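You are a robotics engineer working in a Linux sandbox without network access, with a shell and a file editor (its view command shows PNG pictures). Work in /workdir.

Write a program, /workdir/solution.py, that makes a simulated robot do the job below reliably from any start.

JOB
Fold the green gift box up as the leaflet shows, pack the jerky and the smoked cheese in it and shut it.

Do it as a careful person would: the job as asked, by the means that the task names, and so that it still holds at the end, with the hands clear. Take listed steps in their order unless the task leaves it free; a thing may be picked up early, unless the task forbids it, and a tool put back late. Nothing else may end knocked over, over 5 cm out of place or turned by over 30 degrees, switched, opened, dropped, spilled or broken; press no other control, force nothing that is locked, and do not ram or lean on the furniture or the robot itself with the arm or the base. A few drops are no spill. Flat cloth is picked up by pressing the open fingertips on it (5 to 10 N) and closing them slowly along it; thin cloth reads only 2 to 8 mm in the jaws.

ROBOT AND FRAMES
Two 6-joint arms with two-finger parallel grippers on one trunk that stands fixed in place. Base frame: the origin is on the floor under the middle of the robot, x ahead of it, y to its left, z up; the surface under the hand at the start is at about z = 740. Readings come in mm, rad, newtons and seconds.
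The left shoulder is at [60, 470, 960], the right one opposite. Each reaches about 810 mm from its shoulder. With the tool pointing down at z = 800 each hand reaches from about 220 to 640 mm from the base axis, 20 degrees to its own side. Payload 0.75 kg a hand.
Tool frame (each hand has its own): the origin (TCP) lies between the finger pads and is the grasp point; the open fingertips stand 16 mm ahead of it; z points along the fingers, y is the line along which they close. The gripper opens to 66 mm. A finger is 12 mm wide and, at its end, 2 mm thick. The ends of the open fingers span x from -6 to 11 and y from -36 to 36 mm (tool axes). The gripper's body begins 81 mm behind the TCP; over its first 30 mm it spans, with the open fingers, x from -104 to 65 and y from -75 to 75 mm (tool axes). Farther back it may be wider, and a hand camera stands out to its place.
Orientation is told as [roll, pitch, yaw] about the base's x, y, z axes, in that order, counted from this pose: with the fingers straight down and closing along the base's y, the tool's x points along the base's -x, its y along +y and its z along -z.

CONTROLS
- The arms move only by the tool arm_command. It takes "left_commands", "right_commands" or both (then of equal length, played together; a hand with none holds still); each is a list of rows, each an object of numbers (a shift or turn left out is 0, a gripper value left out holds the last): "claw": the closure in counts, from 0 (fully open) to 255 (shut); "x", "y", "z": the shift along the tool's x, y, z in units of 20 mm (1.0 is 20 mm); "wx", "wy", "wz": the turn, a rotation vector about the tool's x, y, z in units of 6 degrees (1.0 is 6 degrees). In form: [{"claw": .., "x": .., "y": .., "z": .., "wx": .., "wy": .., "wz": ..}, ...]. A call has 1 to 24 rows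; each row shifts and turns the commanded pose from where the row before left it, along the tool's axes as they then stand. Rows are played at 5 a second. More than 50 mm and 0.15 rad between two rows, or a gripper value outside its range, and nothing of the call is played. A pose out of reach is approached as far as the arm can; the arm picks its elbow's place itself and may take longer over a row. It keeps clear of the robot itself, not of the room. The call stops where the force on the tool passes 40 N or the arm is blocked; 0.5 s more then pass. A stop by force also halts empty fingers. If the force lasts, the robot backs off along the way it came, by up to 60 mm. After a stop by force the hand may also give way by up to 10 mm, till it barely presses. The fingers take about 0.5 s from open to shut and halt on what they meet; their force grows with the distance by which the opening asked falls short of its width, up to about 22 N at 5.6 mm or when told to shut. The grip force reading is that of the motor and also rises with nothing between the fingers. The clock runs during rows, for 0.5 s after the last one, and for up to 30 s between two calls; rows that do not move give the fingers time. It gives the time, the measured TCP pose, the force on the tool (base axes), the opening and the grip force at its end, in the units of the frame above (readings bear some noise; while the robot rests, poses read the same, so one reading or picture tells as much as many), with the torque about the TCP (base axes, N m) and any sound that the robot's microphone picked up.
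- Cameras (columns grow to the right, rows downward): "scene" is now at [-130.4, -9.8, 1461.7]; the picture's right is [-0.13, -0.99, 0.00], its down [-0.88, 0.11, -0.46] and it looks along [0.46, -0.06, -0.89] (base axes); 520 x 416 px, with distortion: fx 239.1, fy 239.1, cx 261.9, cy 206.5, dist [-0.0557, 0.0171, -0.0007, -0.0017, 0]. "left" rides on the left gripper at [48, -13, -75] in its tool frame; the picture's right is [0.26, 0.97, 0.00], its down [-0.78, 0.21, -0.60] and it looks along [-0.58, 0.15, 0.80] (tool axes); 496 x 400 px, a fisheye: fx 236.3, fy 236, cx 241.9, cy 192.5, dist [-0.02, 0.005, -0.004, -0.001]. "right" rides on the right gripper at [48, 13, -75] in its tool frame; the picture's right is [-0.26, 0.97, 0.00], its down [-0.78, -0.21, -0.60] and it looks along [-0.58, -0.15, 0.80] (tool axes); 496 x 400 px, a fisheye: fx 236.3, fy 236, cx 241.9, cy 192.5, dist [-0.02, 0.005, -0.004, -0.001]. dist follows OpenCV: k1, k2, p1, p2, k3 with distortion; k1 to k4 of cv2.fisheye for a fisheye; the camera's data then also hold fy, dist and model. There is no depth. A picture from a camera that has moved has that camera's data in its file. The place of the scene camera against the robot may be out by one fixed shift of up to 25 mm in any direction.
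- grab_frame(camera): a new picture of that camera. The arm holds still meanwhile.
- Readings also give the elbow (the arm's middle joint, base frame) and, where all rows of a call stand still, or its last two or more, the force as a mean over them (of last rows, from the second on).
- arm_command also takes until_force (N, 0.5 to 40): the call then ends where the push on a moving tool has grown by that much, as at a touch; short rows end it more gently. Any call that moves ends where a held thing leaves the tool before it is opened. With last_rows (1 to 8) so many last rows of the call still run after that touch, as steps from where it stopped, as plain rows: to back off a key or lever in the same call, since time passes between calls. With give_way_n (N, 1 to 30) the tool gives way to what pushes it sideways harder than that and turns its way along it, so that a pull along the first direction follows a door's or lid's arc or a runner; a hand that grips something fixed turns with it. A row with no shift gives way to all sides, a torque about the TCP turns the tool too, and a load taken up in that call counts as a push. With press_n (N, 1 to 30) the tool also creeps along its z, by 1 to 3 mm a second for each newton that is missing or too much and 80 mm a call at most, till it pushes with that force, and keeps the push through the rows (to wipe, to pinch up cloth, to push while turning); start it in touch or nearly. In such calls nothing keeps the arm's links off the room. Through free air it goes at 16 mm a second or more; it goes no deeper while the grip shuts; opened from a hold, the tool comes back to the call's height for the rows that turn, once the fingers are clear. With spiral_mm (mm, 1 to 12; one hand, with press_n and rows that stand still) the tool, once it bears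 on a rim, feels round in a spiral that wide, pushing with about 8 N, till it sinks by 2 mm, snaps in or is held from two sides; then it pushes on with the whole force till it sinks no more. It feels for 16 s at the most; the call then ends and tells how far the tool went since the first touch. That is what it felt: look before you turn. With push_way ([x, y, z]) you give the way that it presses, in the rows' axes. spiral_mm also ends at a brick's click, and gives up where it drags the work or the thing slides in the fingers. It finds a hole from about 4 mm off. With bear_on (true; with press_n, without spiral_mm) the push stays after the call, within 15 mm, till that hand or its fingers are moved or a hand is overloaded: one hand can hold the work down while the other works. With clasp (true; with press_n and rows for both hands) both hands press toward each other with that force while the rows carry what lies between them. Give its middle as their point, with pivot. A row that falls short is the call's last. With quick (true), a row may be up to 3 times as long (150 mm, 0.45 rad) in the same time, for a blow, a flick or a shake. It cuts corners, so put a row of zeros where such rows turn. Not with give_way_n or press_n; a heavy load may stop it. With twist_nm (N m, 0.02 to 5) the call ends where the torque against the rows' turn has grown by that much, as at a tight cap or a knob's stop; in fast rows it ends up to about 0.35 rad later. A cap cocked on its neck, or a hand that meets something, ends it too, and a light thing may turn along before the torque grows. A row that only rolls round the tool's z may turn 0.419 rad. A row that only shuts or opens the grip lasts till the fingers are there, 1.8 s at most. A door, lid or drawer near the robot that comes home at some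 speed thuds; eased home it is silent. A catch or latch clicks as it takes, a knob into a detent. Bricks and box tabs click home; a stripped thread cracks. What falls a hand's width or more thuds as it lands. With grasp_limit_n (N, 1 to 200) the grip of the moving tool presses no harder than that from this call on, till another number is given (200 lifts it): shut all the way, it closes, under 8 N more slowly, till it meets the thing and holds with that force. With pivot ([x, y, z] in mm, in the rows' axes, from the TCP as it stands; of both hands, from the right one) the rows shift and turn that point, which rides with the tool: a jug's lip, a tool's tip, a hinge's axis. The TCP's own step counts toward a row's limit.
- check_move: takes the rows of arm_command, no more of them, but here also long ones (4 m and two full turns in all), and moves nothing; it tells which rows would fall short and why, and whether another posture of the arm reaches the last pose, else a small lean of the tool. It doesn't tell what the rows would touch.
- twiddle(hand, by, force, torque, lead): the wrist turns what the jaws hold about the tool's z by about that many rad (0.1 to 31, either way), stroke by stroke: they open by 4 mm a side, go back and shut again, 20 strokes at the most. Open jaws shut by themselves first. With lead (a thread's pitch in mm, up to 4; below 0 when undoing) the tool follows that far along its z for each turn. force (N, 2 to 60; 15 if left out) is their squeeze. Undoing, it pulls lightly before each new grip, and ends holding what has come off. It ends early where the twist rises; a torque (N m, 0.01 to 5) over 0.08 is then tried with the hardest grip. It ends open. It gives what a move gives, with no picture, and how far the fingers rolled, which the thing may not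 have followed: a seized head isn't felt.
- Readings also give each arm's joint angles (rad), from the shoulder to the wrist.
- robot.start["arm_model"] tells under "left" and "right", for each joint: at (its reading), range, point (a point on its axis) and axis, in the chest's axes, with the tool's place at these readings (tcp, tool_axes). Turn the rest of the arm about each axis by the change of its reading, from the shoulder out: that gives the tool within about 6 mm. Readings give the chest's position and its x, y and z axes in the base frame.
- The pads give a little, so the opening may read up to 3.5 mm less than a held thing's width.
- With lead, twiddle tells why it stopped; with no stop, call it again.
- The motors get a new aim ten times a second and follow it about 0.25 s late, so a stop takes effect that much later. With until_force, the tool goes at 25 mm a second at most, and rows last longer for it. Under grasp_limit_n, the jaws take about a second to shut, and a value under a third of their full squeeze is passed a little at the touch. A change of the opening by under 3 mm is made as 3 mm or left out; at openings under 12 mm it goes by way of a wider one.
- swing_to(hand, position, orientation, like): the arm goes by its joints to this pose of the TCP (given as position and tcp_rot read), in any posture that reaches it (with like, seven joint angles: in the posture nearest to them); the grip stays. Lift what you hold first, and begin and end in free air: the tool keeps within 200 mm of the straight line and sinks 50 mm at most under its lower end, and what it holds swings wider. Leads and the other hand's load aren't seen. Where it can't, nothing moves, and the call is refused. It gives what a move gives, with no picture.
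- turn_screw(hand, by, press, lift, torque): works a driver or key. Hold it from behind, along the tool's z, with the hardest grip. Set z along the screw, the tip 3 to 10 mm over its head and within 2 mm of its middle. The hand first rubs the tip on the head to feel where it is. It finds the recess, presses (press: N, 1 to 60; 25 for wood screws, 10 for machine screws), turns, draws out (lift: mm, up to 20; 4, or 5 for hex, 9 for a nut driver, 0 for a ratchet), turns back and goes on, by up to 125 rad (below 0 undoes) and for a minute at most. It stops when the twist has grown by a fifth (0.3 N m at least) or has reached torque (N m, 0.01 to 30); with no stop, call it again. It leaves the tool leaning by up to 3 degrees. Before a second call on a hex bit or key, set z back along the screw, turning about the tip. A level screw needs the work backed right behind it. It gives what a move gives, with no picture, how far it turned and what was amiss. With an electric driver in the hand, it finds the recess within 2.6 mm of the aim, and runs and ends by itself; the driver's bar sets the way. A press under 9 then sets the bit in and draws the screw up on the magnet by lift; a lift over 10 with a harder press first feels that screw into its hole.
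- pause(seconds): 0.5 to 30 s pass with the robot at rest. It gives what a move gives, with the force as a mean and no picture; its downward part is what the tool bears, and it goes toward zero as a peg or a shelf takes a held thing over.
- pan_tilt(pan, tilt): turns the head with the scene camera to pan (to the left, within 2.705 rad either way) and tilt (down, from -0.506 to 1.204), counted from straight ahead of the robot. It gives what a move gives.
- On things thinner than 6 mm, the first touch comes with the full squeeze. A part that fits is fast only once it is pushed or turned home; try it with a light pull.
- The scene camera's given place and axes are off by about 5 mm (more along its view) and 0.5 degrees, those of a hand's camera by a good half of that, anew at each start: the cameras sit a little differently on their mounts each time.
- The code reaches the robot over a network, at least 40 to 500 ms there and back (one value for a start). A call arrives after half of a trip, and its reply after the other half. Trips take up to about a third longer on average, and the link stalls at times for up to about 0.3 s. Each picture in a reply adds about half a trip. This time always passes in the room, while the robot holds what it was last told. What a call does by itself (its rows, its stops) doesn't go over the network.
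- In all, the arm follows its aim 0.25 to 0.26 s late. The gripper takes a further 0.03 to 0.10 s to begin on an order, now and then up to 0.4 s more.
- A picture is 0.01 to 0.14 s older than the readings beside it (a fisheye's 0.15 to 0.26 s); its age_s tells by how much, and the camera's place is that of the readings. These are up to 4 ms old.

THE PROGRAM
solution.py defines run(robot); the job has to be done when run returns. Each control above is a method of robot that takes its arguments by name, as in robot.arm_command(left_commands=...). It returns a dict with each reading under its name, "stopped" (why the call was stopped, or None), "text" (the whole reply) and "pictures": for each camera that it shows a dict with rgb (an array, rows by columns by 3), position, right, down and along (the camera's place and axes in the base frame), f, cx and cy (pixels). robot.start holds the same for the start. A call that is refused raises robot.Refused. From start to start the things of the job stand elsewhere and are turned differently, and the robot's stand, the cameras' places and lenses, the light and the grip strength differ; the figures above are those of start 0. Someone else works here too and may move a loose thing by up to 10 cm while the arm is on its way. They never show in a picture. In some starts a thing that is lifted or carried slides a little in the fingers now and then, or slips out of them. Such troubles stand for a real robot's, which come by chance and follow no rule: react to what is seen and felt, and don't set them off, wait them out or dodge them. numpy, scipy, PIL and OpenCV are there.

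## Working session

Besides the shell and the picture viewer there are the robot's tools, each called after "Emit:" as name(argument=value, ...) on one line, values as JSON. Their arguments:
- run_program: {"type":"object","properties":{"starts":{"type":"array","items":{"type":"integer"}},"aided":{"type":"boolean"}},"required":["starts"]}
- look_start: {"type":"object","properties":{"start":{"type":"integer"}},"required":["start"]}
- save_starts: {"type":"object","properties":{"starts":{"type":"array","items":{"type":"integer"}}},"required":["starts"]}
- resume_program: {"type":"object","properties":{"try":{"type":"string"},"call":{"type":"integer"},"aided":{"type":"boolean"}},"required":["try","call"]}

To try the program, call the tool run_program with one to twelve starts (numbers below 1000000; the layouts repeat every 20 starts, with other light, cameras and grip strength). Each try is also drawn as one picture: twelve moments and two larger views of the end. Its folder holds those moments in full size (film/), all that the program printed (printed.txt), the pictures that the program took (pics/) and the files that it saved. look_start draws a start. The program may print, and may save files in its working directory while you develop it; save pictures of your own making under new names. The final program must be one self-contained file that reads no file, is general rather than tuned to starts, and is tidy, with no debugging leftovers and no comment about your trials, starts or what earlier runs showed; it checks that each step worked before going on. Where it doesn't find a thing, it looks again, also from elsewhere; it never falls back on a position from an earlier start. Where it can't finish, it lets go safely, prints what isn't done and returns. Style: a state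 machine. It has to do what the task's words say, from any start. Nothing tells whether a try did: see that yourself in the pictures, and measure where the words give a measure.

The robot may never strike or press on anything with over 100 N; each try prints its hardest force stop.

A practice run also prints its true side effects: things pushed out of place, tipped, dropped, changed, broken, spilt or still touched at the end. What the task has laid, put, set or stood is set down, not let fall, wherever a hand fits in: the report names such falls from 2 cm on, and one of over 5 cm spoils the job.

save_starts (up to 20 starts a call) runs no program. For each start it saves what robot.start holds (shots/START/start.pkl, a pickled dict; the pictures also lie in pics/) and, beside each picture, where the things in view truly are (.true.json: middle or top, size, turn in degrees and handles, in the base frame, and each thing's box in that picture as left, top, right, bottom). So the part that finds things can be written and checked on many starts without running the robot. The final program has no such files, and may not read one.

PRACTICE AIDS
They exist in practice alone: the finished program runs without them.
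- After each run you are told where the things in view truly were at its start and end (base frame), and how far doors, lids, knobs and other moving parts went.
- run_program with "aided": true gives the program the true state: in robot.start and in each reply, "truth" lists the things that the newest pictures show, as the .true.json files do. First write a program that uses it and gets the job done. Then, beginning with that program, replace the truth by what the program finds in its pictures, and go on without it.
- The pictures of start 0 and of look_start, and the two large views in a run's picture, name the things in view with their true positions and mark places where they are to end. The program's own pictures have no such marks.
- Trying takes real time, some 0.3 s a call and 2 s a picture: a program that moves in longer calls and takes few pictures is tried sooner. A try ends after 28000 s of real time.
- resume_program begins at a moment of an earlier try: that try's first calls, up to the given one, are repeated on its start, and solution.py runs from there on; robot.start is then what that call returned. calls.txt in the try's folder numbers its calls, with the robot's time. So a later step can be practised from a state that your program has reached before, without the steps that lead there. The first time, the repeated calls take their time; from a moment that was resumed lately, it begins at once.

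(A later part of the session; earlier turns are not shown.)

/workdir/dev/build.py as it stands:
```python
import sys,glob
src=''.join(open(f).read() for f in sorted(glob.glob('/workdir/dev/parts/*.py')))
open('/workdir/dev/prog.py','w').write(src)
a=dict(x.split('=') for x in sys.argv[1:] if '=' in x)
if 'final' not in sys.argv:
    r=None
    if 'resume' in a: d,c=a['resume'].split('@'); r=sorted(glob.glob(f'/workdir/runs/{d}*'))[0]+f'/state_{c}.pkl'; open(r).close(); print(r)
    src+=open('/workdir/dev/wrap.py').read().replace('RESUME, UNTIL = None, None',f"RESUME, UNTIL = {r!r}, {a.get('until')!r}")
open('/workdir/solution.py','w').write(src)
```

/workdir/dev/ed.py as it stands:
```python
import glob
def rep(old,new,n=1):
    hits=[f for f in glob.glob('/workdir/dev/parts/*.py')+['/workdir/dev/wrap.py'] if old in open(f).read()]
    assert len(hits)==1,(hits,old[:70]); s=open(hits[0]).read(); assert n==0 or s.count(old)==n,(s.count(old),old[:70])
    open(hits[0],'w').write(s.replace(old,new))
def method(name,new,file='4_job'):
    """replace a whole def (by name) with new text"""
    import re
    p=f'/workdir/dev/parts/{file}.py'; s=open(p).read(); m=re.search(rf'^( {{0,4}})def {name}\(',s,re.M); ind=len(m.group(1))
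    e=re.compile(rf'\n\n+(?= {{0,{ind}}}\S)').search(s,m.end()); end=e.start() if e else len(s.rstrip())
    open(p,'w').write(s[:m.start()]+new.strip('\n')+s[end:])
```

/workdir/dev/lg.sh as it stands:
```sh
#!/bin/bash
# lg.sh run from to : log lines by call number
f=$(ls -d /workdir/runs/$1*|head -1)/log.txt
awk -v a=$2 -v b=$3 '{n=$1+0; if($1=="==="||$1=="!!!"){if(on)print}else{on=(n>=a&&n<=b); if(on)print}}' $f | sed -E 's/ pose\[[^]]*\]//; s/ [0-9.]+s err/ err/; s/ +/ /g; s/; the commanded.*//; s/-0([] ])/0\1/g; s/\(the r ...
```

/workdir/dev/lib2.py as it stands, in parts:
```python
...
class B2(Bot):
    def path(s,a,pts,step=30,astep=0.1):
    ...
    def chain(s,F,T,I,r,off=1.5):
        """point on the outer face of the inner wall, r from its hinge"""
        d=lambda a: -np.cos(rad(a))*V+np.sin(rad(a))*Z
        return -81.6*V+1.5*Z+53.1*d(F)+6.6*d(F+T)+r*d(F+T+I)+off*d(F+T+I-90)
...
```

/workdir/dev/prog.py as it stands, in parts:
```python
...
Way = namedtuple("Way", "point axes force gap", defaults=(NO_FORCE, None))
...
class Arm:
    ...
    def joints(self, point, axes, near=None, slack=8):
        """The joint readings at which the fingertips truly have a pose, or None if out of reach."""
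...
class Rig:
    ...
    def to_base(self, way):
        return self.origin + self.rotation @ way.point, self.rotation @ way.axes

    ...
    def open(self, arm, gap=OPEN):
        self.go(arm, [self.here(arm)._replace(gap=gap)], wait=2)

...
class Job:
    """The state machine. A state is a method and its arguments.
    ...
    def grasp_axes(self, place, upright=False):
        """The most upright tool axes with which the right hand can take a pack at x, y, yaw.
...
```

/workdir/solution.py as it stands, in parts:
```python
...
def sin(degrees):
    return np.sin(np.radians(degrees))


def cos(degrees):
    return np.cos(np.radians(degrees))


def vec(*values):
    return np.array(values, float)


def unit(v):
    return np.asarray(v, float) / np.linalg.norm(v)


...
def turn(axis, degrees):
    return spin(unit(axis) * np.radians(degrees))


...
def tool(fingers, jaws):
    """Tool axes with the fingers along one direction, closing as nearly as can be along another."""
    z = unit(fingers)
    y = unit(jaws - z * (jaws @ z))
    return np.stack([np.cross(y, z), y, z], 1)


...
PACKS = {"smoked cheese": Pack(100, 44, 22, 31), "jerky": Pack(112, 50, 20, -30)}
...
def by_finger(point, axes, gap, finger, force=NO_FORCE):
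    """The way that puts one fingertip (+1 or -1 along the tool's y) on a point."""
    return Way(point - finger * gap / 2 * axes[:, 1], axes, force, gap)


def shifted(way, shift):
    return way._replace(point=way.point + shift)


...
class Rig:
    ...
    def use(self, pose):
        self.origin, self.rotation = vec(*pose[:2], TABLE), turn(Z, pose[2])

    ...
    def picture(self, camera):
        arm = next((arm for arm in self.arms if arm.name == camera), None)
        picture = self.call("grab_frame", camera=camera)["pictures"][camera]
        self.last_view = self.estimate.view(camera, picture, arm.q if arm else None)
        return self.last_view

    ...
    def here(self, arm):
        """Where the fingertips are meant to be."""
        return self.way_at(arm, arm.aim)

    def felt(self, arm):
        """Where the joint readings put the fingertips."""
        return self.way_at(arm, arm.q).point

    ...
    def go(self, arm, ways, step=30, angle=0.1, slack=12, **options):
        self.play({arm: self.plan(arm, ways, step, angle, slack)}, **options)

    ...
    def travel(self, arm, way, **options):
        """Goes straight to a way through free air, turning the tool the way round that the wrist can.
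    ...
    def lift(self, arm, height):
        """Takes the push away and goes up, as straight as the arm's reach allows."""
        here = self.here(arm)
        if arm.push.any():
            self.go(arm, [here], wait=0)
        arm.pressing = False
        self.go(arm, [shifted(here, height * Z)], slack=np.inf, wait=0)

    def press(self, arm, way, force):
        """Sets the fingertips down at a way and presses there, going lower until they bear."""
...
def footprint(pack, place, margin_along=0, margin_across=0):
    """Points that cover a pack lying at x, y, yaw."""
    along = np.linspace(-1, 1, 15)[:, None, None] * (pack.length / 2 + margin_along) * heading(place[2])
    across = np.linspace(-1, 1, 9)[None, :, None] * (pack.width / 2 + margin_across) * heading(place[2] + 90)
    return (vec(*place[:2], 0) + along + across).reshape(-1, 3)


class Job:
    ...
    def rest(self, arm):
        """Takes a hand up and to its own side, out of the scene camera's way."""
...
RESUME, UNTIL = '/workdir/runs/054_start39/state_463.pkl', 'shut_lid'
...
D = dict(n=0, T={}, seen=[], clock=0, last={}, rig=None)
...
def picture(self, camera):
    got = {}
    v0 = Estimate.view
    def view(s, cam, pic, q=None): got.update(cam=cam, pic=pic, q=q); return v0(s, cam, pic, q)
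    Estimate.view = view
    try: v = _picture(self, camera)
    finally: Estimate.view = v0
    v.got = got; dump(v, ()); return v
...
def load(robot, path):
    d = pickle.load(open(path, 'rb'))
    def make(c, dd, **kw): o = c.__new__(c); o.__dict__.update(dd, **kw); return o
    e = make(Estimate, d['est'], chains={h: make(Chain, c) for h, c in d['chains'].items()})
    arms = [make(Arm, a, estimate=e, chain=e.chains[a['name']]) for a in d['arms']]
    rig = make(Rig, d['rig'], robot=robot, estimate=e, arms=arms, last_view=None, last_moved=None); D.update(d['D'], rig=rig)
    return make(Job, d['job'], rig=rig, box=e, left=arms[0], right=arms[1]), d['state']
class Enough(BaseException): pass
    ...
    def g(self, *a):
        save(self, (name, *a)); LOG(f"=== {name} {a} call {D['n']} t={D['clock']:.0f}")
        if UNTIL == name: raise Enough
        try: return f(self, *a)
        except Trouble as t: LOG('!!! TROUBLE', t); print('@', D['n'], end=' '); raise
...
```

Emit:
resume_program(try="054_start39", call=463, aided=true)

```text
start 39: the program ran to its end; ended at 2048 s after 468 calls; force stops 0; side effects: none; picture: runs/055_start39/film.png
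truly, at the start (base frame, mm): green gift box middle [422.0, 92.0, 741.0], turned 7.0 degrees; jerky middle [462.0, -203.0, 750.0], turned -70.0 degrees; green gift box inside top [422.0, 94.0, 743.0], turned 7.0 degrees; smoked cheese middle [619.0, -72.0, 751.0], turned 5.0 degrees; green gift box inner wall middle [442.0, -74.0, 741.0], turned to -0.0 degrees (shut 90.0, open 0.0); green gift box wall top middle [439.0, -45.0, 741.0], turned to -0.0 degrees (shut 90.0, open 0.0); green gift box left front ear middle [323.0, -28.0, 741.0], turned to -0.0 degrees (shut 90.0, open 0.0); green gift box front wall middle [435.0, -15.0, 741.0], turned to -0.0 degrees (shut 90.0, open 0.0); green gift box left back ear middle [297.0, 185.0, 741.0], turned to 0.0 degrees (shut 90.0, open 0.0); green gift box left side middle [310.0, 78.0, 741.0], turned to -0.0 degrees (shut 90.0, open 0.0); green gift box back wall middle [409.0, 200.0, 741.0], turned to -0.0 degrees (shut 90.0, open 0.0); green gift box left lid wing middle [294.0, 293.0, 741.0], turned to 0.0 degrees (shut 90.0, open 0.0); green gift box lid middle [396.0, 302.0, 741.0], turned to 0.0 degrees (shut 90.0, open 0.0); green gift box right front ear middle [547.0, -1.0, 741.0], turned to -0.0 degrees (shut 90.0, open 0.0); breaker points middle [433.0, -463.0, 748.0], turned -90.0 degrees; green gift box right back ear middle [521.0, 212.0, 741.0], turned to 0.0 degrees (shut 90.0, open 0.0)
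truly, at the end (base frame, mm): green gift box middle [363.0, 0.0, 741.0], turned 0.0 degrees; jerky middle [461.0, -250.0, 750.0], turned -69.0 degrees; green gift box inside top [363.0, 1.0, 743.0], turned 0.0 degrees; smoked cheese middle [682.0, -14.0, 751.0], turned 5.0 degrees; green gift box lid flap middle [363.0, 256.0, 868.0], turned to 68.9 degrees (shut 90.0, open 0.0); green gift box left lid wing middle [280.0, 186.0, 827.0], turned to 87.1 degrees (shut 90.0, open 0.0); breaker points middle [433.0, -463.0, 748.0], turned -90.0 degrees; green gift box lid middle [363.0, 193.0, 807.0], turned to -0.7 degrees (shut 90.0, open 0.0); green gift box wall top middle [363.0, -79.0, 795.0], turned to 84.6 degrees (shut 90.0, open 0.0); green gift box left front ear middle [305.0, -79.0, 768.0], turned to 89.6 degrees (shut 90.0, open 0.0); green gift box front wall middle [363.0, -82.0, 768.0], turned to 89.5 degrees (shut 90.0, open 0.0); green gift box inner wall middle [363.0, -75.0, 769.0], turned to 94.6 degrees (shut 90.0, open 0.0); green gift box right lid wing middle [445.0, 186.0, 827.0], turned to 88.8 degrees (shut 90.0, open 0.0); condenser middle [508.0, -463.0, 748.0], turned -90.0 degrees; breaker plate middle [459.0, -560.0, 749.0], turned -90.0 degrees; green gift box left side middle [276.0, 0.0, 768.0], turned to 89.1 degrees (shut 90.0, open 0.0)
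truly, parts that move: green gift box inner wall turns from 90 (shut) to 0 (open) degrees: -0 at the start, -1.3 to 127.4 on the way, 94.6 at the end; green gift box wall top turns from 90 (shut) to 0 (open) degrees: -0 at the start, -1.4 to 87.6 on the way, 84.6 at the end; green gift box left front ear turns from 90 (shut) to 0 (open) degrees: -0 at the start, -69 to 144.1 on the way, 89.6 at the end; green gift box front wall turns from 90 (shut) to 0 (open) degrees: -0 at the start, -4.5 to 90.5 on the way, 89.5 at the end; green gift box left back ear turns from 90 (shut) to 0 (open) degrees: 0 at the start, -69 to 159.1 on the way, 90 at the end; green gift box left side turns from 90 (shut) to 0 (open) degrees: -0 at the start, -0 to 158.1 on the way, 89.1 at the end; green gift box back wall turns from 90 (shut) to 0 (open) degrees: -0 at the start, -1.8 to 90.5 on the way, 31 at the end; green gift box left lid wing turns from 90 (shut) to 0 (open) degrees: 0 at the start, 0 to 149 on the way, 87.1 at the end
@ 534 pack: the smoked cheese is out of reach
@ 611 pack: the smoked cheese is out of reach
@ 688 pack: the smoked cheese is out of reach
@ 765 pack: the smoked cheese is out of reach
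@ 842 pack: the smoked cheese is out of reach
@ 919 pack: the smoked cheese is out of reach
Not done: pack smoked cheese, pack jerky, shut_lid, press_lid
```

```bash
cd /workdir; dev/lg.sh 055_start39 464 536 130 | grep -v "look:\|rest:\|close_look" | head -50
```

```text
466 LOOK right True n218 s0.91 err[4.9 1.4 0.6] B=30~1/31 Fl=65~1/69 RBe=94~3/90
466 PACK right smoked cheese 0.00 [359.9 -64.6 69. ] err[-321.1 -50.6] 65
466 PACK right jerky 0.00 [299.9 -40.6 42. ] err[-161.1 209.4] -69
468 PACK scene smoked cheese 0.39 [694. -14. 3.] err[13. 0.] -1
473 PACK right smoked cheese 0.50 [684. -14. 3.] err[3. 0.] -1
476 PACK right smoked cheese 0.31 [684. -16. 3.] err[ 3. -2.] -1
480 PACK right smoked cheese 0.31 [726. 22. 3.] err[45. 36.] -1
481 pull_in:1630 r[623 -43 67] e[0 0 0] F[-13 -9 2] o21 box[363 0 1 0 0]
482 pull_in:1631 r[647 -27 35] e[0 -2 -1] F[-16 -11 4] o0 box[363 0 1 0 0]
483 pull_in:1631 r[651 -24 30] e[3 1 8] F[-14 -10 8] o0 box[363 0 1 0 0]
484 pull_in:1631 r[651 -23 30] e[3 2 8] F[11 8 3] o0 box[363 0 1 0 0]
485 pull_in:1633 r[569 -82 11] e[-7 -3 -11] F[10 6 -7] o0 box[363 0 1 0 0]
486 pull_in:1634 r[573 -81 20] e[-2 -2 -2] F[3 2 -5] o0 box[363 0 1 0 0]
487 pull_in:1634 r[577 -80 83] e[1 -1 1] F[9 8 -4] o0 box[363 0 1 0 0]
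490 PACK scene smoked cheese 0.39 [694. -14. 3.] err[13. 0.] -1
495 PACK right smoked cheese 0.50 [684. -14. 3.] err[3. 0.] -1
498 PACK right smoked cheese 0.31 [684. -16. 3.] err[ 3. -2.] -1
502 PACK right smoked cheese 0.31 [724. 20. 0.] err[43. 34.] -4
503 pull_in:1630 r[623 -43 66] e[0 0 -1] F[-10 -6 3] o27 box[363 0 1 0 0]
504 pull_in:1631 r[647 -26 36] e[-1 -1 0] F[-14 -12 4] o0 box[363 0 1 0 0]
505 pull_in:1631 r[650 -23 30] e[3 2 8] F[-4 -3 4] o0 box[363 0 1 0 0]
506 pull_in:1631 r[650 -22 30] e[2 3 8] F[3 3 5] o0 box[363 0 1 0 0]
507 pull_in:1633 r[569 -82 12] e[-7 -3 -10] F[10 7 -8] o0 box[363 0 1 0 0]
508 pull_in:1634 r[573 -81 20] e[-3 -2 -2] F[4 3 -5] o0 box[363 0 1 0 0]
509 pull_in:1634 r[577 -79 84] e[1 0 2] F[9 8 -5] o0 box[363 0 1 0 0]
512 PACK scene smoked cheese 0.39 [694. -14. 3.] err[13. 0.] -1
517 PACK right smoked cheese 0.51 [684. -14. 3.] err[3. 0.] -1
520 PACK right smoked cheese 0.32 [684. -16. 3.] err[ 3. -2.] -1
524 PACK right smoked cheese 0.32 [724. 22. 3.] err[43. 36.] -1
525 pull_in:1630 r[624 -44 67] e[0 -1 0] F[-5 -3 2] o24 box[363 0 1 0 0]
526 pull_in:1631 r[646 -26 34] e[-1 -1 -2] F[-17 -10 5] o0 box[363 0 1 0 0]
527 pull_in:1631 r[651 -23 30] e[3 2 8] F[-7 -5 5] o0 box[363 0 1 0 0]
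528 pull_in:1631 r[651 -23 30] e[3 1 8] F[11 9 3] o0 box[363 0 1 0 0]
529 pull_in:1633 r[570 -84 11] e[-6 -4 -11] F[10 6 -6] o0 box[363 0 1 0 0]
530 pull_in:1634 r[573 -81 20] e[-3 -2 -2] F[4 3 -5] o0 box[363 0 1 0 0]
531 pull_in:1634 r[576 -80 83] e[1 -1 1] F[11 6 -5] o0 box[363 0 1 0 0]
534 PACK scene smoked cheese 0.38 [694. -14. 3.] err[13. 0.] -1
!!! TROUBLE the smoked cheese is out of reach
535 draw_back:947 r[-62 -321 200] e[-1 -1 0] F[5 4 0] o66 box[-5 -1 1 -1 0]
536 let_go:936 box[-5 -1 1 -1 0]
```

```bash
cd /workdir; python3 dev/build.py resume=054_start39@463; cat >> solution.py <<'EOF'

def run(robot):
    job, state = load(robot, RESUME); rig, right = job.rig, job.right; name = 'smoked cheese'
    shoulder = right.chain.points[0] * [1, 1, 0]
    def truth():
        rig.picture('right'); t = D['T'][name]; return vec(*t['centre'][:2], t['yaw'])
    job.rest(right); rig.picture('scene'); t = D['T'][name]; place = vec(*t['centre'][:2], t['yaw'])
    rig.use(vec(0, 0, 0))
    for label, lean, roll, gap, inset, force in (('shut', 45, 0, 0, 20, 3), ('open', 45, 0, 16, 20, 3), ('rolled pad', 45, 25, 30, 18, 3), ('outer', 45, 90, 0, 18, 3), ('upper pad', 45, 90, 22, 9, 3), ('hard', 45, 0, 0, 20, 10)):
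        try:
            p = place + [3, 0, 0]
            spot = min(footprint(PACKS[name], p, -inset, -inset), key=lambda point: np.linalg.norm(point - shoulder))
            inward = unit(shoulder - spot)
            axes = tool(-sin(lean) * inward - cos(lean) * Z, np.cross(inward, Z)) @ turn(Z, roll)
            finger = np.sign(axes[2, 1]) if roll else 0
            low = 11 * max(-axes[2, 0], 0) + 6 * max(axes[2, 0], 0)
            way = by_finger(spot + (22 + low) * Z, axes, gap, finger)
            rig.travel(right, shifted(way, 30 * inward + 45 * Z), wait=2)
            rig.press(right, way, force); f = rig.felt(right) - way.point
            right.pressing, way = False, rig.here(right)
            rig.go(right, [shifted(way, 14 * inward)._replace(force=-force * Z)], 3); g = rig.felt(right) - way.point
            rig.lift(right, 50)
            rig.go(right, [shifted(rig.here(right), 40 * inward)])
            new = truth(); print(label, 'felt', f, g, 'moved', new - place); place = new
        except Trouble as t: print(label, t)
EOF
```

```text
/workdir/runs/054_start39/state_463.pkl
```

Emit:
resume_program(try="054_start39", call=463, aided=true)

```text
start 39: the program ran to its end; ended at 1107 s after 42 calls; force stops 0; side effects: none; picture: runs/056_start39/film.png
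truly, at the start (base frame, mm): green gift box middle [422.0, 92.0, 741.0], turned 7.0 degrees; jerky middle [462.0, -203.0, 750.0], turned -70.0 degrees; green gift box inside top [422.0, 94.0, 743.0], turned 7.0 degrees; smoked cheese middle [619.0, -72.0, 751.0], turned 5.0 degrees; green gift box inner wall middle [442.0, -74.0, 741.0], turned to -0.0 degrees (shut 90.0, open 0.0); green gift box wall top middle [439.0, -45.0, 741.0], turned to -0.0 degrees (shut 90.0, open 0.0); green gift box left front ear middle [323.0, -28.0, 741.0], turned to -0.0 degrees (shut 90.0, open 0.0); green gift box front wall middle [435.0, -15.0, 741.0], turned to -0.0 degrees (shut 90.0, open 0.0); green gift box left back ear middle [297.0, 185.0, 741.0], turned to 0.0 degrees (shut 90.0, open 0.0); green gift box left side middle [310.0, 78.0, 741.0], turned to -0.0 degrees (shut 90.0, open 0.0); green gift box back wall middle [409.0, 200.0, 741.0], turned to -0.0 degrees (shut 90.0, open 0.0); green gift box left lid wing middle [294.0, 293.0, 741.0], turned to 0.0 degrees (shut 90.0, open 0.0); green gift box lid middle [396.0, 302.0, 741.0], turned to 0.0 degrees (shut 90.0, open 0.0); green gift box right front ear middle [547.0, -1.0, 741.0], turned to -0.0 degrees (shut 90.0, open 0.0); breaker points middle [433.0, -463.0, 748.0], turned -90.0 degrees; green gift box right back ear middle [521.0, 212.0, 741.0], turned to 0.0 degrees (shut 90.0, open 0.0)
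truly, at the end (base frame, mm): green gift box middle [363.0, 0.0, 741.0], turned 0.0 degrees; jerky middle [461.0, -250.0, 750.0], turned -69.0 degrees; green gift box inside top [363.0, 1.0, 743.0], turned 0.0 degrees; smoked cheese middle [631.0, -49.0, 751.0], turned 6.0 degrees; green gift box right side middle [450.0, 0.0, 768.0], turned to 89.1 degrees (shut 90.0, open 0.0); green gift box wall top middle [363.0, -79.0, 795.0], turned to 84.6 degrees (shut 90.0, open 0.0); green gift box lid flap middle [363.0, 256.0, 868.0], turned to 68.9 degrees (shut 90.0, open 0.0); green gift box inner wall middle [363.0, -75.0, 769.0], turned to 94.6 degrees (shut 90.0, open 0.0); green gift box right back ear middle [421.0, 78.0, 768.0], turned to 90.0 degrees (shut 90.0, open 0.0); green gift box left lid wing middle [280.0, 186.0, 827.0], turned to 87.1 degrees (shut 90.0, open 0.0); green gift box back wall middle [363.0, 104.0, 755.0], turned to 31.0 degrees (shut 90.0, open 0.0); green gift box lid middle [363.0, 193.0, 807.0], turned to -0.7 degrees (shut 90.0, open 0.0); green gift box right lid wing middle [445.0, 186.0, 827.0], turned to 88.8 degrees (shut 90.0, open 0.0); green gift box left side middle [276.0, 0.0, 768.0], turned to 89.1 degrees (shut 90.0, open 0.0); green gift box left back ear middle [305.0, 78.0, 768.0], turned to 90.0 degrees (shut 90.0, open 0.0); gift box leaflet middle [687.0, 239.0, 873.0], turned -90.0 degrees
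truly, parts that move: green gift box inner wall turns from 90 (shut) to 0 (open) degrees: -0 at the start, -0 to 94.6 on the way, 94.6 at the end; green gift box wall top turns from 90 (shut) to 0 (open) degrees: -0 at the start, -0 to 84.6 on the way, 84.6 at the end; green gift box left front ear turns from 90 (shut) to 0 (open) degrees: -0 at the start, -0 to -0 on the way, -0 at the end; green gift box front wall turns from 90 (shut) to 0 (open) degrees: -0 at the start, -0 to 89.5 on the way, 89.5 at the end; green gift box left back ear turns from 90 (shut) to 0 (open) degrees: 0 at the start, 0 to 90 on the way, 90 at the end; green gift box left side turns from 90 (shut) to 0 (open) degrees: -0 at the start, -0 to 89.1 on the way, 89.1 at the end; green gift box back wall turns from 90 (shut) to 0 (open) degrees: -0 at the start, -0 to 31 on the way, 31 at the end; green gift box left lid wing turns from 90 (shut) to 0 (open) degrees: 0 at the start, 0 to 87.1 on the way, 87.1 at the end
shut the right hand cannot reach [654. -18. 770.]
open the right hand cannot reach [654. -18. 770.]
rolled pad felt [ 0.2  0.9 -0.6] [-13.3  -8.1  -0.3] moved [-14.  -8.   1.]
outer felt [0.8 0.7 1.7] [-11.2  -8.4   1.8] moved [-11.  -8.   1.]
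upper pad felt [0.1 0.4 0.8] [-11.7  -8.1   0.8] moved [-11.  -9.   0.]
hard felt [-0.5 -1.8 -0.7] [-14.1 -11.4  -0.5] moved [-14. -10.   0.]
```

```bash
cd /workdir; python3 - <<'EOF'
import sys; sys.path.insert(0,'dev')
from ed import *
method('pull_in','''
    def pull_in(self, name, place):
        """Draws a pack that lies too far off nearer, with the fingertips lightly on its near end."""
        rig, right, shoulder = self.rig, self.right, self.right.chain.points[0] * [1, 1, 0]
        spot = min(footprint(PACKS[name], place, -17, -17), key=lambda point: np.linalg.norm(point - shoulder))
        inward = unit(shoulder - spot)
        way = Way(spot + PACKS[name].height * Z, tool(-sin(50) * inward - cos(50) * Z, -inward), gap=0)
        rig.use(vec(0, 0, 0))
        rig.travel(right, shifted(way, 30 * inward + 45 * Z))
        rig.press(right, way, 3)
        right.pressing = False
        rig.go(right, [shifted(rig.here(right), 80 * inward)._replace(force=-3 * Z)], 5)
        rig.lift(right, 60)
''')
EOF
python3 dev/build.py resume=054_start39@463
```

```text
/workdir/runs/054_start39/state_463.pkl
```

Emit:
resume_program(try="054_start39", call=463, aided=true)

```text
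start 39: the program ran to its end; ended at 1724 s after 305 calls; force stops 0; side effects: none; picture: runs/057_start39/film.png
truly, at the start (base frame, mm): green gift box middle [422.0, 92.0, 741.0], turned 7.0 degrees; jerky middle [462.0, -203.0, 750.0], turned -70.0 degrees; green gift box inside top [422.0, 94.0, 743.0], turned 7.0 degrees; smoked cheese middle [619.0, -72.0, 751.0], turned 5.0 degrees; green gift box inner wall middle [442.0, -74.0, 741.0], turned to -0.0 degrees (shut 90.0, open 0.0); green gift box wall top middle [439.0, -45.0, 741.0], turned to -0.0 degrees (shut 90.0, open 0.0); green gift box left front ear middle [323.0, -28.0, 741.0], turned to -0.0 degrees (shut 90.0, open 0.0); green gift box front wall middle [435.0, -15.0, 741.0], turned to -0.0 degrees (shut 90.0, open 0.0); green gift box left back ear middle [297.0, 185.0, 741.0], turned to 0.0 degrees (shut 90.0, open 0.0); green gift box left side middle [310.0, 78.0, 741.0], turned to -0.0 degrees (shut 90.0, open 0.0); green gift box back wall middle [409.0, 200.0, 741.0], turned to -0.0 degrees (shut 90.0, open 0.0); green gift box left lid wing middle [294.0, 293.0, 741.0], turned to 0.0 degrees (shut 90.0, open 0.0); green gift box lid middle [396.0, 302.0, 741.0], turned to 0.0 degrees (shut 90.0, open 0.0); green gift box right front ear middle [547.0, -1.0, 741.0], turned to -0.0 degrees (shut 90.0, open 0.0); breaker points middle [433.0, -463.0, 748.0], turned -90.0 degrees; green gift box right back ear middle [521.0, 212.0, 741.0], turned to 0.0 degrees (shut 90.0, open 0.0)
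truly, at the end (base frame, mm): green gift box middle [363.0, 0.0, 741.0], turned 0.0 degrees; jerky middle [459.0, -252.0, 750.0], turned -68.0 degrees; green gift box inside top [363.0, 1.0, 743.0], turned 0.0 degrees; smoked cheese middle [650.0, -69.0, 751.0], turned 25.0 degrees; green gift box lid flap middle [363.0, 256.0, 868.0], turned to 68.9 degrees (shut 90.0, open 0.0); green gift box left lid wing middle [280.0, 186.0, 827.0], turned to 87.1 degrees (shut 90.0, open 0.0); breaker points middle [433.0, -463.0, 748.0], turned -90.0 degrees; green gift box lid middle [363.0, 193.0, 807.0], turned to -0.7 degrees (shut 90.0, open 0.0); green gift box wall top middle [363.0, -79.0, 795.0], turned to 84.6 degrees (shut 90.0, open 0.0); green gift box front wall middle [363.0, -82.0, 768.0], turned to 89.5 degrees (shut 90.0, open 0.0); green gift box inner wall middle [363.0, -75.0, 769.0], turned to 94.6 degrees (shut 90.0, open 0.0); green gift box right lid wing middle [445.0, 186.0, 827.0], turned to 88.8 degrees (shut 90.0, open 0.0); condenser middle [508.0, -463.0, 748.0], turned -90.0 degrees; breaker plate middle [459.0, -560.0, 749.0], turned -90.0 degrees; green gift box left side middle [276.0, 0.0, 768.0], turned to 89.1 degrees (shut 90.0, open 0.0); green gift box back wall middle [363.0, 104.0, 755.0], turned to 31.0 degrees (shut 90.0, open 0.0)
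truly, parts that move: green gift box inner wall turns from 90 (shut) to 0 (open) degrees: -0 at the start, -0 to 94.6 on the way, 94.6 at the end; green gift box wall top turns from 90 (shut) to 0 (open) degrees: -0 at the start, -0 to 84.6 on the way, 84.6 at the end; green gift box left front ear turns from 90 (shut) to 0 (open) degrees: -0 at the start, -0 to -0 on the way, -0 at the end; green gift box front wall turns from 90 (shut) to 0 (open) degrees: -0 at the start, -0 to 89.5 on the way, 89.5 at the end; green gift box left back ear turns from 90 (shut) to 0 (open) degrees: 0 at the start, 0 to 90 on the way, 90 at the end; green gift box left side turns from 90 (shut) to 0 (open) degrees: -0 at the start, -0 to 89.1 on the way, 89.1 at the end; green gift box back wall turns from 90 (shut) to 0 (open) degrees: -0 at the start, -0 to 31 on the way, 31 at the end; green gift box left lid wing turns from 90 (shut) to 0 (open) degrees: 0 at the start, 0 to 87.1 on the way, 87.1 at the end
@ 535 pack: the smoked cheese is out of reach
@ 607 pack: the smoked cheese is out of reach
@ 657 pack: the move was stopped: stopped in row 3 (right hand): the held thing left the tool; the commanded pose is now the measured one
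@ 679 pack: the move was stopped: stopped in row 3 (right hand): the held thing left the tool; the commanded pose is now the measured one
@ 700 pack: the smoked cheese is not between the fingers
@ 754 pack: the move was stopped: stopped in row 3 (right hand): the held thing left the tool; the commanded pose is now the measured one
Not done: pack smoked cheese, pack jerky, shut_lid, press_lid
```

```bash
cd /workdir; dev/lg.sh 057_start39 464 770 110 | grep -v "look:\|rest:\|close_look\|LOOK\| 0.00 \|draw_back\|let_go" | sed -E 's/ box\[[^]]*\]//; s/smoked cheese//' | awk '!/PACK right/ || ++n%1==0' | head -120
```

```text
468 PACK scene  0.38 [694. -14. 3.] err[13. 0.] -1
473 PACK right  0.51 [686. -14. 3.] err[5. 0.] -1
476 PACK right  0.31 [684. -16. 3.] err[ 3. -2.] -1
480 PACK right  0.29 [726. 20. 0.] err[45. 34.] -4
481 pull_in:1630 r[628 -39 67] e[-1 0 0] F[-14 -7 4] o21
482 pull_in:1631 r[652 -22 34] e[-2 -1 -2] F[-16 -11 4] o0
483 pull_in:1631 r[654 -21 24] e[0 0 2] F[-14 -12 6] o0
484 pull_in:1631 r[654 -21 24] e[1 -1 2] F[5 5 1] o0
485 pull_in:1633 r[589 -69 14] e[-4 -3 -8] F[11 7 -7] o0
486 pull_in:1633 r[585 -72 14] e[-4 -3 -8] F[11 6 -7] o0
487 pull_in:1634 r[587 -71 19] e[-2 -2 -3] F[5 4 -5] o0
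488 pull_in:1634 r[590 -68 84] e[1 1 2] F[10 8 -5] o0
491 PACK scene  0.38 [686. -16. 6.] err[11. 2.] 1
496 PACK right  0.48 [680. -18. 6.] err[5. 0.] 1
499 PACK right  0.32 [678. -20. 3.] err[ 3. -2.] -2
503 PACK right  0.29 [722. 18. 3.] err[47. 36.] -2
504 pull_in:1630 r[623 -44 65] e[-1 1 -2] F[-9 -6 4] o33
505 pull_in:1631 r[648 -27 35] e[0 0 -1] F[-15 -12 5] o7
506 pull_in:1631 r[649 -25 24] e[1 1 2] F[-15 -10 7] o0
507 pull_in:1631 r[649 -26 24] e[2 1 2] F[13 8 2] o0
508 pull_in:1633 r[580 -78 14] e[-4 -3 -8] F[11 6 -7] o0
509 pull_in:1634 r[583 -76 21] e[-1 -2 -1] F[7 5 -7] o0
510 pull_in:1634 r[584 -75 84] e[0 -1 2] F[9 7 -6] o0
513 PACK scene  0.42 [678. -24. 6.] err[15. 1.] 1
518 PACK right  0.50 [666. -26. 9.] err[ 3. -1.] 4
521 PACK right  0.35 [666. -22. 15.] err[3. 3.] 10
525 PACK right  0.22 [718. 18. 21.] err[55. 43.] 16
526 pull_in:1630 r[611 -54 67] e[1 0 0] F[-9 -7 2] o8
527 pull_in:1631 r[634 -38 34] e[-1 -2 -2] F[-13 -10 4] o0
528 pull_in:1631 r[636 -37 25] e[2 -1 3] F[-11 -9 6] o0
529 pull_in:1631 r[636 -37 24] e[2 -1 2] F[6 4 3] o0
530 pull_in:1633 r[567 -89 14] e[-4 -4 -8] F[8 7 -7] o0
531 pull_in:1634 r[569 -87 20] e[-2 -3 -2] F[6 3 -6] o0
532 pull_in:1634 r[572 -85 82] e[2 0 0] F[9 6 -5] o0
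535 PACK scene  0.42 [672. -28. 6.] err[14. 1.] 0
!!! TROUBLE the  is out of reach
=== pack ('',) call 541 t=1212
546 PACK scene  0.42 [672. -28. 6.] err[14. 1.] 0
551 PACK right  0.50 [660. -30. 9.] err[ 2. -1.] 3
554 PACK right  0.38 [660. -26. 12.] err[2. 3.] 6
558 PACK right  0.20 [716. 16. 24.] err[58. 45.] 18
559 pull_in:1630 r[603 -59 65] e[-1 -1 -2] F[-1 -2 3] o15
560 pull_in:1631 r[628 -43 35] e[0 -3 -1] F[-12 -9 4] o1
561 pull_in:1631 r[629 -40 25] e[1 0 3] F[-12 -7 6] o1
562 pull_in:1631 r[630 -40 25] e[1 0 3] F[1 0 3] o0
563 pull_in:1633 r[560 -91 15] e[-5 -3 -7] F[8 7 -6] o1
564 pull_in:1634 r[563 -91 21] e[-2 -2 -1] F[5 3 -6] o1
565 pull_in:1634 r[565 -88 83] e[1 0 1] F[9 7 -5] o1
568 PACK scene  0.42 [662. -34. 3.] err[11. 0.] -3
573 PACK right  0.54 [654. -34. 9.] err[3. 0.] 3
576 PACK right  0.40 [654. -30. 15.] err[3. 4.] 9
580 PACK right  0.15 [706. 14. 30.] err[55. 48.] 24
581 pull_in:1630 r[598 -62 67] e[0 0 0] F[1 2 4] o31
582 pull_in:1631 r[623 -45 35] e[1 -1 -1] F[-9 -6 4] o0
583 pull_in:1631 r[623 -44 24] e[1 0 2] F[-10 -5 4] o0
584 pull_in:1631 r[624 -44 24] e[2 0 2] F[3 2 2] o0
585 pull_in:1633 r[559 -92 14] e[-3 -2 -8] F[8 8 -8] o0
586 pull_in:1633 r[555 -95 14] e[-4 -2 -8] F[8 7 -7] o0
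587 pull_in:1634 r[558 -94 21] e[0 -1 -1] F[5 6 -7] o0
588 pull_in:1634 r[560 -92 83] e[2 1 1] F[9 6 -6] o0
591 PACK scene  0.42 [658. -36. 6.] err[11. 0.] 0
596 PACK right  0.55 [650. -36. 6.] err[3. 0.] 0
597 pull_in:1630 r[595 -63 65] e[1 0 -2] F[2 2 3] o9
598 pull_in:1631 r[618 -46 35] e[0 -1 -1] F[-12 -9 4] o0
599 pull_in:1631 r[619 -44 24] e[2 0 2] F[-9 -7 5] o0
600 pull_in:1631 r[619 -44 24] e[1 0 2] F[2 1 3] o0
601 pull_in:1633 r[555 -92 14] e[-2 -2 -8] F[9 6 -7] o0
602 pull_in:1633 r[551 -95 14] e[-3 -2 -8] F[8 7 -8] o0
603 pull_in:1634 r[553 -94 19] e[-1 -1 -3] F[4 2 -6] o0
604 pull_in:1634 r[556 -92 83] e[2 1 1] F[9 6 -5] o0
607 PACK scene  0.44 [652. -40. 6.] err[10. -1.] -1
!!! TROUBLE the  is out of reach
=== pack ('',) call 613 t=1370
618 PACK scene  0.45 [652. -40. 6.] err[10. -1.] -1
623 PACK right  0.58 [646. -40. 9.] err[ 4. -1.] 2
624 pull_in:1630 r[591 -69 65] e[0 0 -2] F[1 1 4] o1
625 pull_in:1631 r[613 -51 35] e[-1 -1 -1] F[-11 -8 4] o1
626 pull_in:1631 r[616 -49 25] e[2 1 3] F[-9 -6 6] o1
627 pull_in:1631 r[616 -49 24] e[2 1 2] F[2 1 3] o0
628 pull_in:1633 r[546 -101 14] e[-4 -2 -8] F[8 7 -8] o1
629 pull_in:1634 r[549 -99 21] e[-1 -1 -1] F[6 3 -7] o1
630 pull_in:1634 r[551 -98 82] e[1 0 0] F[9 5 -6] o1
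633 PACK scene  0.44 [652. -42. 6.] err[14. 0.] -2
638 PACK right  0.57 [642. -42. 9.] err[4. 0.] 1
639 pull_in:1630 r[587 -70 66] e[0 0 -1] F[-2 0 3] o0
640 pull_in:1631 r[611 -53 34] e[1 -1 -2] F[-11 -9 3] o0
641 pull_in:1631 r[612 -52 24] e[2 0 2] F[-8 -6 4] o0
642 pull_in:1631 r[612 -52 24] e[2 0 2] F[-3 -1 4] o0
643 pull_in:1633 r[543 -103 15] e[-4 -2 -7] F[8 5 -7] o0
644 pull_in:1634 r[546 -102 21] e[-1 -1 -1] F[5 5 -6] o0
645 pull_in:1634 r[548 -101 83] e[1 -1 1] F[8 6 -6] o0
648 PACK scene  0.45 [644. -46. 6.] err[12. 0.] -2
653 PACK right  0.60 [636. -46. 9.] err[4. 0.] 1
654 pick:1606 r[635 -46 71] e[-1 0 -1] F[-12 -8 4] o66
655 pick:1607 r[636 -44 15] e[0 2 3] F[-12 -4 9] o66
656 pick:1608 r[637 -43 14] e[1 3 2] F[-9 -6 6] o50
657 pick:1610 r[635 -45 44] e[-1 1 0] F[-2 -2 0] o21 stopped in row 3 (right hand): the held 
!!! TROUBLE the move was stopped: stopped in row 3 (right hand): the held thing left the tool
=== pack ('',) call 665 t=1495
670 PACK scene  0.41 [644. -42. 21.] err[13. 2.] 0
675 PACK right  0.65 [634. -46. 21.] err[ 3. -2.] 0
676 pick:1606 r[634 -48 71] e[0 -2 -1] F[-11 -9 4] o66
677 pick:1607 r[635 -46 15] e[1 0 3] F[-6 -8 8] o66
678 pick:1608 r[637 -46 14] e[3 0 2] F[-4 -6 6] o48
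679 pick:1610 r[636 -47 45] e[2 -1 0] F[3 1 0] o23 stopped in row 3 (right hand): the held th
!!! TROUBLE the move was stopped: stopped in row 3 (right hand): the held thing left the tool
=== pack ('',) call 687 t=1544
692 PACK scene  0.38 [644. -46. 39.] err[11. 4.] 4
697 PACK right  0.68 [636. -54. 36.] err[ 3. -4.] 1
698 pick:1606 r[637 -55 70] e[1 -1 -2] F[-10 -6 6] o66
699 pick:1607 r[642 -49 27] e[6 5 15] F[-8 -5 13] o66
700 pick:1608 r[637 -41 25] e[1 13 13] F[-2 0 6] o0
!!! TROUBLE the  is not between the fingers
=== pack ('',) call 707 t=1592
712 PACK scene  0.35 [668. -60. 57.] err[12. 3.] 16
717 PACK right  0.65 [660. -66. 42.] err[ 4. -3.] 1
718 pull_in:1630 r[606 -102 64] e[-1 -1 -3] F[0 -1 4] o7
719 pull_in:1631 r[632 -85 35] e[0 -1 -1] F[-11 -7 4] o0
720 pull_in:1631 r[634 -83 24] e[2 1 2] F[-5 -2 4] o0
721 pull_in:1631 r[633 -83 24] e[1 1 2] F[6 2 2] o0
```

```bash
cd /workdir; python3 dev/build.py resume=054_start39@463; cat >> solution.py <<'EOF'

def run(robot):
    job, state = load(robot, RESUME); rig, right = job.rig, job.right; name = 'smoked cheese'
    shoulder = right.chain.points[0] * [1, 1, 0]
    def truth():
        t = D['T'][name]; return vec(*t['centre'][:2], t['yaw'])
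    job.rest(right); rig.picture('scene')
    rig.use(vec(0, 0, 0))
    for label, lean, inset, force, stroke, step, n in (('a', 50, 17, 3, 5, 5, 5), ('b', 45, 18, 3, 14, 3, 2), ('c', 50, 17, 5, 25, 5, 1), ('d', 45, 18, 3, 25, 5, 1), ('e', 50, 17, 3, 25, 2, 1), ('f', 50, 22, 3, 25, 5, 1)):
        try:
            place = truth(); p = place + [4, 0, 0]
            spot = min(footprint(PACKS[name], p, -inset, -inset), key=lambda point: np.linalg.norm(point - shoulder))
            inward = unit(shoulder - spot)
            way = Way(spot + 22 * Z, tool(-sin(lean) * inward - cos(lean) * Z, -inward), gap=0)
            rig.travel(right, shifted(way, 30 * inward + 45 * Z), wait=2)
            rig.press(right, way, force); f = rig.felt(right); out = [f'z{f[2]:.1f}']
            right.pressing, way = False, rig.here(right)
            for i in range(1, n + 1):
                rig.go(right, [shifted(way, i * stroke * inward)._replace(force=-force * Z)], step); g = rig.felt(right)
                out.append(f'{(g - f) @ inward:.0f}/{(truth() - place)[:2] @ inward[:2]:.0f} z{g[2]:.1f}')
            rig.lift(right, 50)
            print(label, *out, 'moved', truth() - place, sep=' | ')
        except Trouble as t: print(label, t)
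EOF
```

```text
/workdir/runs/054_start39/state_463.pkl
```

Emit:
resume_program(try="054_start39", call=463, aided=true)

```text
start 39: the program ran to its end; ended at 1117 s after 49 calls; force stops 0; side effects: none; picture: runs/058_start39/film.png
truly, at the start (base frame, mm): green gift box middle [422.0, 92.0, 741.0], turned 7.0 degrees; jerky middle [462.0, -203.0, 750.0], turned -70.0 degrees; green gift box inside top [422.0, 94.0, 743.0], turned 7.0 degrees; smoked cheese middle [619.0, -72.0, 751.0], turned 5.0 degrees; green gift box inner wall middle [442.0, -74.0, 741.0], turned to -0.0 degrees (shut 90.0, open 0.0); green gift box wall top middle [439.0, -45.0, 741.0], turned to -0.0 degrees (shut 90.0, open 0.0); green gift box left front ear middle [323.0, -28.0, 741.0], turned to -0.0 degrees (shut 90.0, open 0.0); green gift box front wall middle [435.0, -15.0, 741.0], turned to -0.0 degrees (shut 90.0, open 0.0); green gift box left back ear middle [297.0, 185.0, 741.0], turned to 0.0 degrees (shut 90.0, open 0.0); green gift box left side middle [310.0, 78.0, 741.0], turned to -0.0 degrees (shut 90.0, open 0.0); green gift box back wall middle [409.0, 200.0, 741.0], turned to -0.0 degrees (shut 90.0, open 0.0); green gift box left lid wing middle [294.0, 293.0, 741.0], turned to 0.0 degrees (shut 90.0, open 0.0); green gift box lid middle [396.0, 302.0, 741.0], turned to 0.0 degrees (shut 90.0, open 0.0); green gift box right front ear middle [547.0, -1.0, 741.0], turned to -0.0 degrees (shut 90.0, open 0.0); breaker points middle [433.0, -463.0, 748.0], turned -90.0 degrees; green gift box right back ear middle [521.0, 212.0, 741.0], turned to 0.0 degrees (shut 90.0, open 0.0)
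truly, at the end (base frame, mm): green gift box middle [363.0, 0.0, 741.0], turned 0.0 degrees; jerky middle [461.0, -250.0, 750.0], turned -69.0 degrees; green gift box inside top [363.0, 1.0, 743.0], turned 0.0 degrees; smoked cheese middle [630.0, -50.0, 751.0], turned 9.0 degrees; green gift box right side middle [450.0, 0.0, 768.0], turned to 89.1 degrees (shut 90.0, open 0.0); green gift box lid flap middle [363.0, 256.0, 868.0], turned to 68.9 degrees (shut 90.0, open 0.0); green gift box wall top middle [363.0, -79.0, 795.0], turned to 84.6 degrees (shut 90.0, open 0.0); green gift box inner wall middle [363.0, -75.0, 769.0], turned to 94.6 degrees (shut 90.0, open 0.0); green gift box right back ear middle [421.0, 78.0, 768.0], turned to 90.0 degrees (shut 90.0, open 0.0); green gift box left lid wing middle [280.0, 186.0, 827.0], turned to 87.1 degrees (shut 90.0, open 0.0); green gift box back wall middle [363.0, 104.0, 755.0], turned to 31.0 degrees (shut 90.0, open 0.0); green gift box lid middle [363.0, 193.0, 807.0], turned to -0.7 degrees (shut 90.0, open 0.0); green gift box right lid wing middle [445.0, 186.0, 827.0], turned to 88.8 degrees (shut 90.0, open 0.0); green gift box left side middle [276.0, 0.0, 768.0], turned to 89.1 degrees (shut 90.0, open 0.0); green gift box left back ear middle [305.0, 78.0, 768.0], turned to 90.0 degrees (shut 90.0, open 0.0); gift box leaflet middle [687.0, 239.0, 873.0], turned -90.0 degrees
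truly, parts that move: green gift box inner wall turns from 90 (shut) to 0 (open) degrees: -0 at the start, -0 to 94.6 on the way, 94.6 at the end; green gift box wall top turns from 90 (shut) to 0 (open) degrees: -0 at the start, -0 to 84.6 on the way, 84.6 at the end; green gift box left front ear turns from 90 (shut) to 0 (open) degrees: -0 at the start, -0 to -0 on the way, -0 at the end; green gift box front wall turns from 90 (shut) to 0 (open) degrees: -0 at the start, -0 to 89.5 on the way, 89.5 at the end; green gift box left back ear turns from 90 (shut) to 0 (open) degrees: 0 at the start, 0 to 90 on the way, 90 at the end; green gift box left side turns from 90 (shut) to 0 (open) degrees: -0 at the start, -0 to 89.1 on the way, 89.1 at the end; green gift box back wall turns from 90 (shut) to 0 (open) degrees: -0 at the start, -0 to 31 on the way, 31 at the end; green gift box left lid wing turns from 90 (shut) to 0 (open) degrees: 0 at the start, 0 to 87.1 on the way, 87.1 at the end
a | z23.9 | 6/1 z24.2 | 11/1 z24.1 | 16/1 z24.1 | 22/2 z24.1 | 27/2 z24.1 | moved | [-2. -1.  1.]
b | z27.6 | 16/12 z24.0 | 31/22 z24.5 | moved | [-19. -12.   3.]
c | z23.7 | 26/8 z24.0 | moved | [-6. -5.  1.]
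d | z23.8 | 25/24 z24.0 | moved | [-19. -15.   0.]
e | z23.9 | 25/1 z24.2 | moved | [-1. -1.  0.]
f | z23.9 | 26/4 z24.2 | moved | [-4. -2.  0.]
```

```bash
cd /workdir; python3 - <<'EOF'
import sys; sys.path.insert(0,'dev')
from ed import *
method('pull_in','''
    def pull_in(self, name, place):
        """Draws a pack that lies too far off nearer. Only steep fingertips stick on its film."""
        rig, right, shoulder = self.rig, self.right, self.right.chain.points[0] * [1, 1, 0]
        spot = min(footprint(PACKS[name], place, -15, -15), key=lambda point: np.linalg.norm(point - shoulder))
        inward = unit(shoulder - spot)
        rig.use(vec(0, 0, 0))
        for lean in (20, 30, 36, 40, 44):
            way = Way(spot + PACKS[name].height * Z, tool(-sin(lean) * inward - cos(lean) * Z, -inward), gap=0)
            if right.joints(*rig.to_base(shifted(way, -8 * inward)), slack=1) is not None:
                break
        rig.travel(right, shifted(way, 30 * inward + 45 * Z))
        rig.press(right, way, 3)
        right.pressing = False
        rig.go(right, [shifted(rig.here(right), 70 * inward)._replace(force=-3 * Z)], 5)
        rig.lift(right, 60)
''')
EOF
python3 dev/build.py; cat > /tmp/g.py <<'EOF'
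import sys,pickle,json,glob; sys.path.insert(0,'/workdir/dev')
from prog import *
for s in range(20):
    st=pickle.load(open(f'/workdir/shots/{s}/start.pkl','rb')); T={}
    for f in glob.glob(f'/workdir/shots/{s}/pics/*.true.json'):
        for t in json.load(open(f))['things']: T[t['name']]=vec(*t.get('centre',[0,0])[:2],t.get('yaw',0))
    class R: start=st
    j=Job(R); L=list(Job.LEANS); out=[]
    for n in PACKS:
        u=None
        for l in L:
            j.LEANS=[l]
            if j.grasp_axes(T[n]+[5,0,0]) is not None: u=l; break
        if u!=(0,0,0): out.append((n[:6],T[n].round().tolist(),u))
    if out: print(s,out)
EOF
python3 /tmp/g.py; for s in 22 26 24; do grep -E "pick:.*o[45][0-9]" runs/054_start$s/log.txt | head -2 | cut -c1-70; done
```

```text
2 [('smoked', [598.0, -156.0, 160.0], (30, 0, 0))]
4 [('smoked', [546.0, -33.0, -76.0], (30, 10, 20))]
6 [('smoked', [627.0, -161.0, -142.0], (30, 0, 0))]
7 [('smoked', [565.0, -160.0, -154.0], (15, 0, 0))]
8 [('smoked', [609.0, -287.0, -98.0], (0, 10, 0))]
10 [('smoked', [544.0, -160.0, -41.0], (0, 10, 0))]
11 [('smoked', [534.0, -140.0, 24.0], (15, 0, 0))]
13 [('jerky', [266.0, -216.0, -43.0], (0, 10, 0))]
14 [('smoked', [262.0, -292.0, 80.0], (0, 10, 0))]
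15 [('smoked', [520.0, -81.0, 135.0], (0, 10, 0))]
16 [('smoked', [600.0, -241.0, 132.0], (0, 10, 0)), ('jerky', [283.0, -248.0, 110.0], (0, 10, 0))]
19 [('smoked', [619.0, -72.0, 5.0], (42, 0, 20))]
106 pick:1583 r[261 -169 10] e[-3 -1 -2] F[3 1 3] o52 box[379 160 2 2 
107 pick:1585 r[261 -169 40] e[-3 -1 -3] F[0 -1 -7] o52 box[379 160 2 
103 pick:1583 r[471 -144 5] e[-1 -2 -2] F[-3 -2 4] o50 box[383 166 2 -
104 pick:1585 r[471 -143 35] e[-1 -1 -4] F[0 -1 -7] o50 box[383 166 2 
101 pick:1583 r[552 -25 12] e[2 1 1] F[-2 -1 4] o49 box[386 169 2 0 0]
102 pick:1585 r[546 -29 34] e[-4 -3 -10] F[3 2 -7] o46 box[386 169 2 0
```

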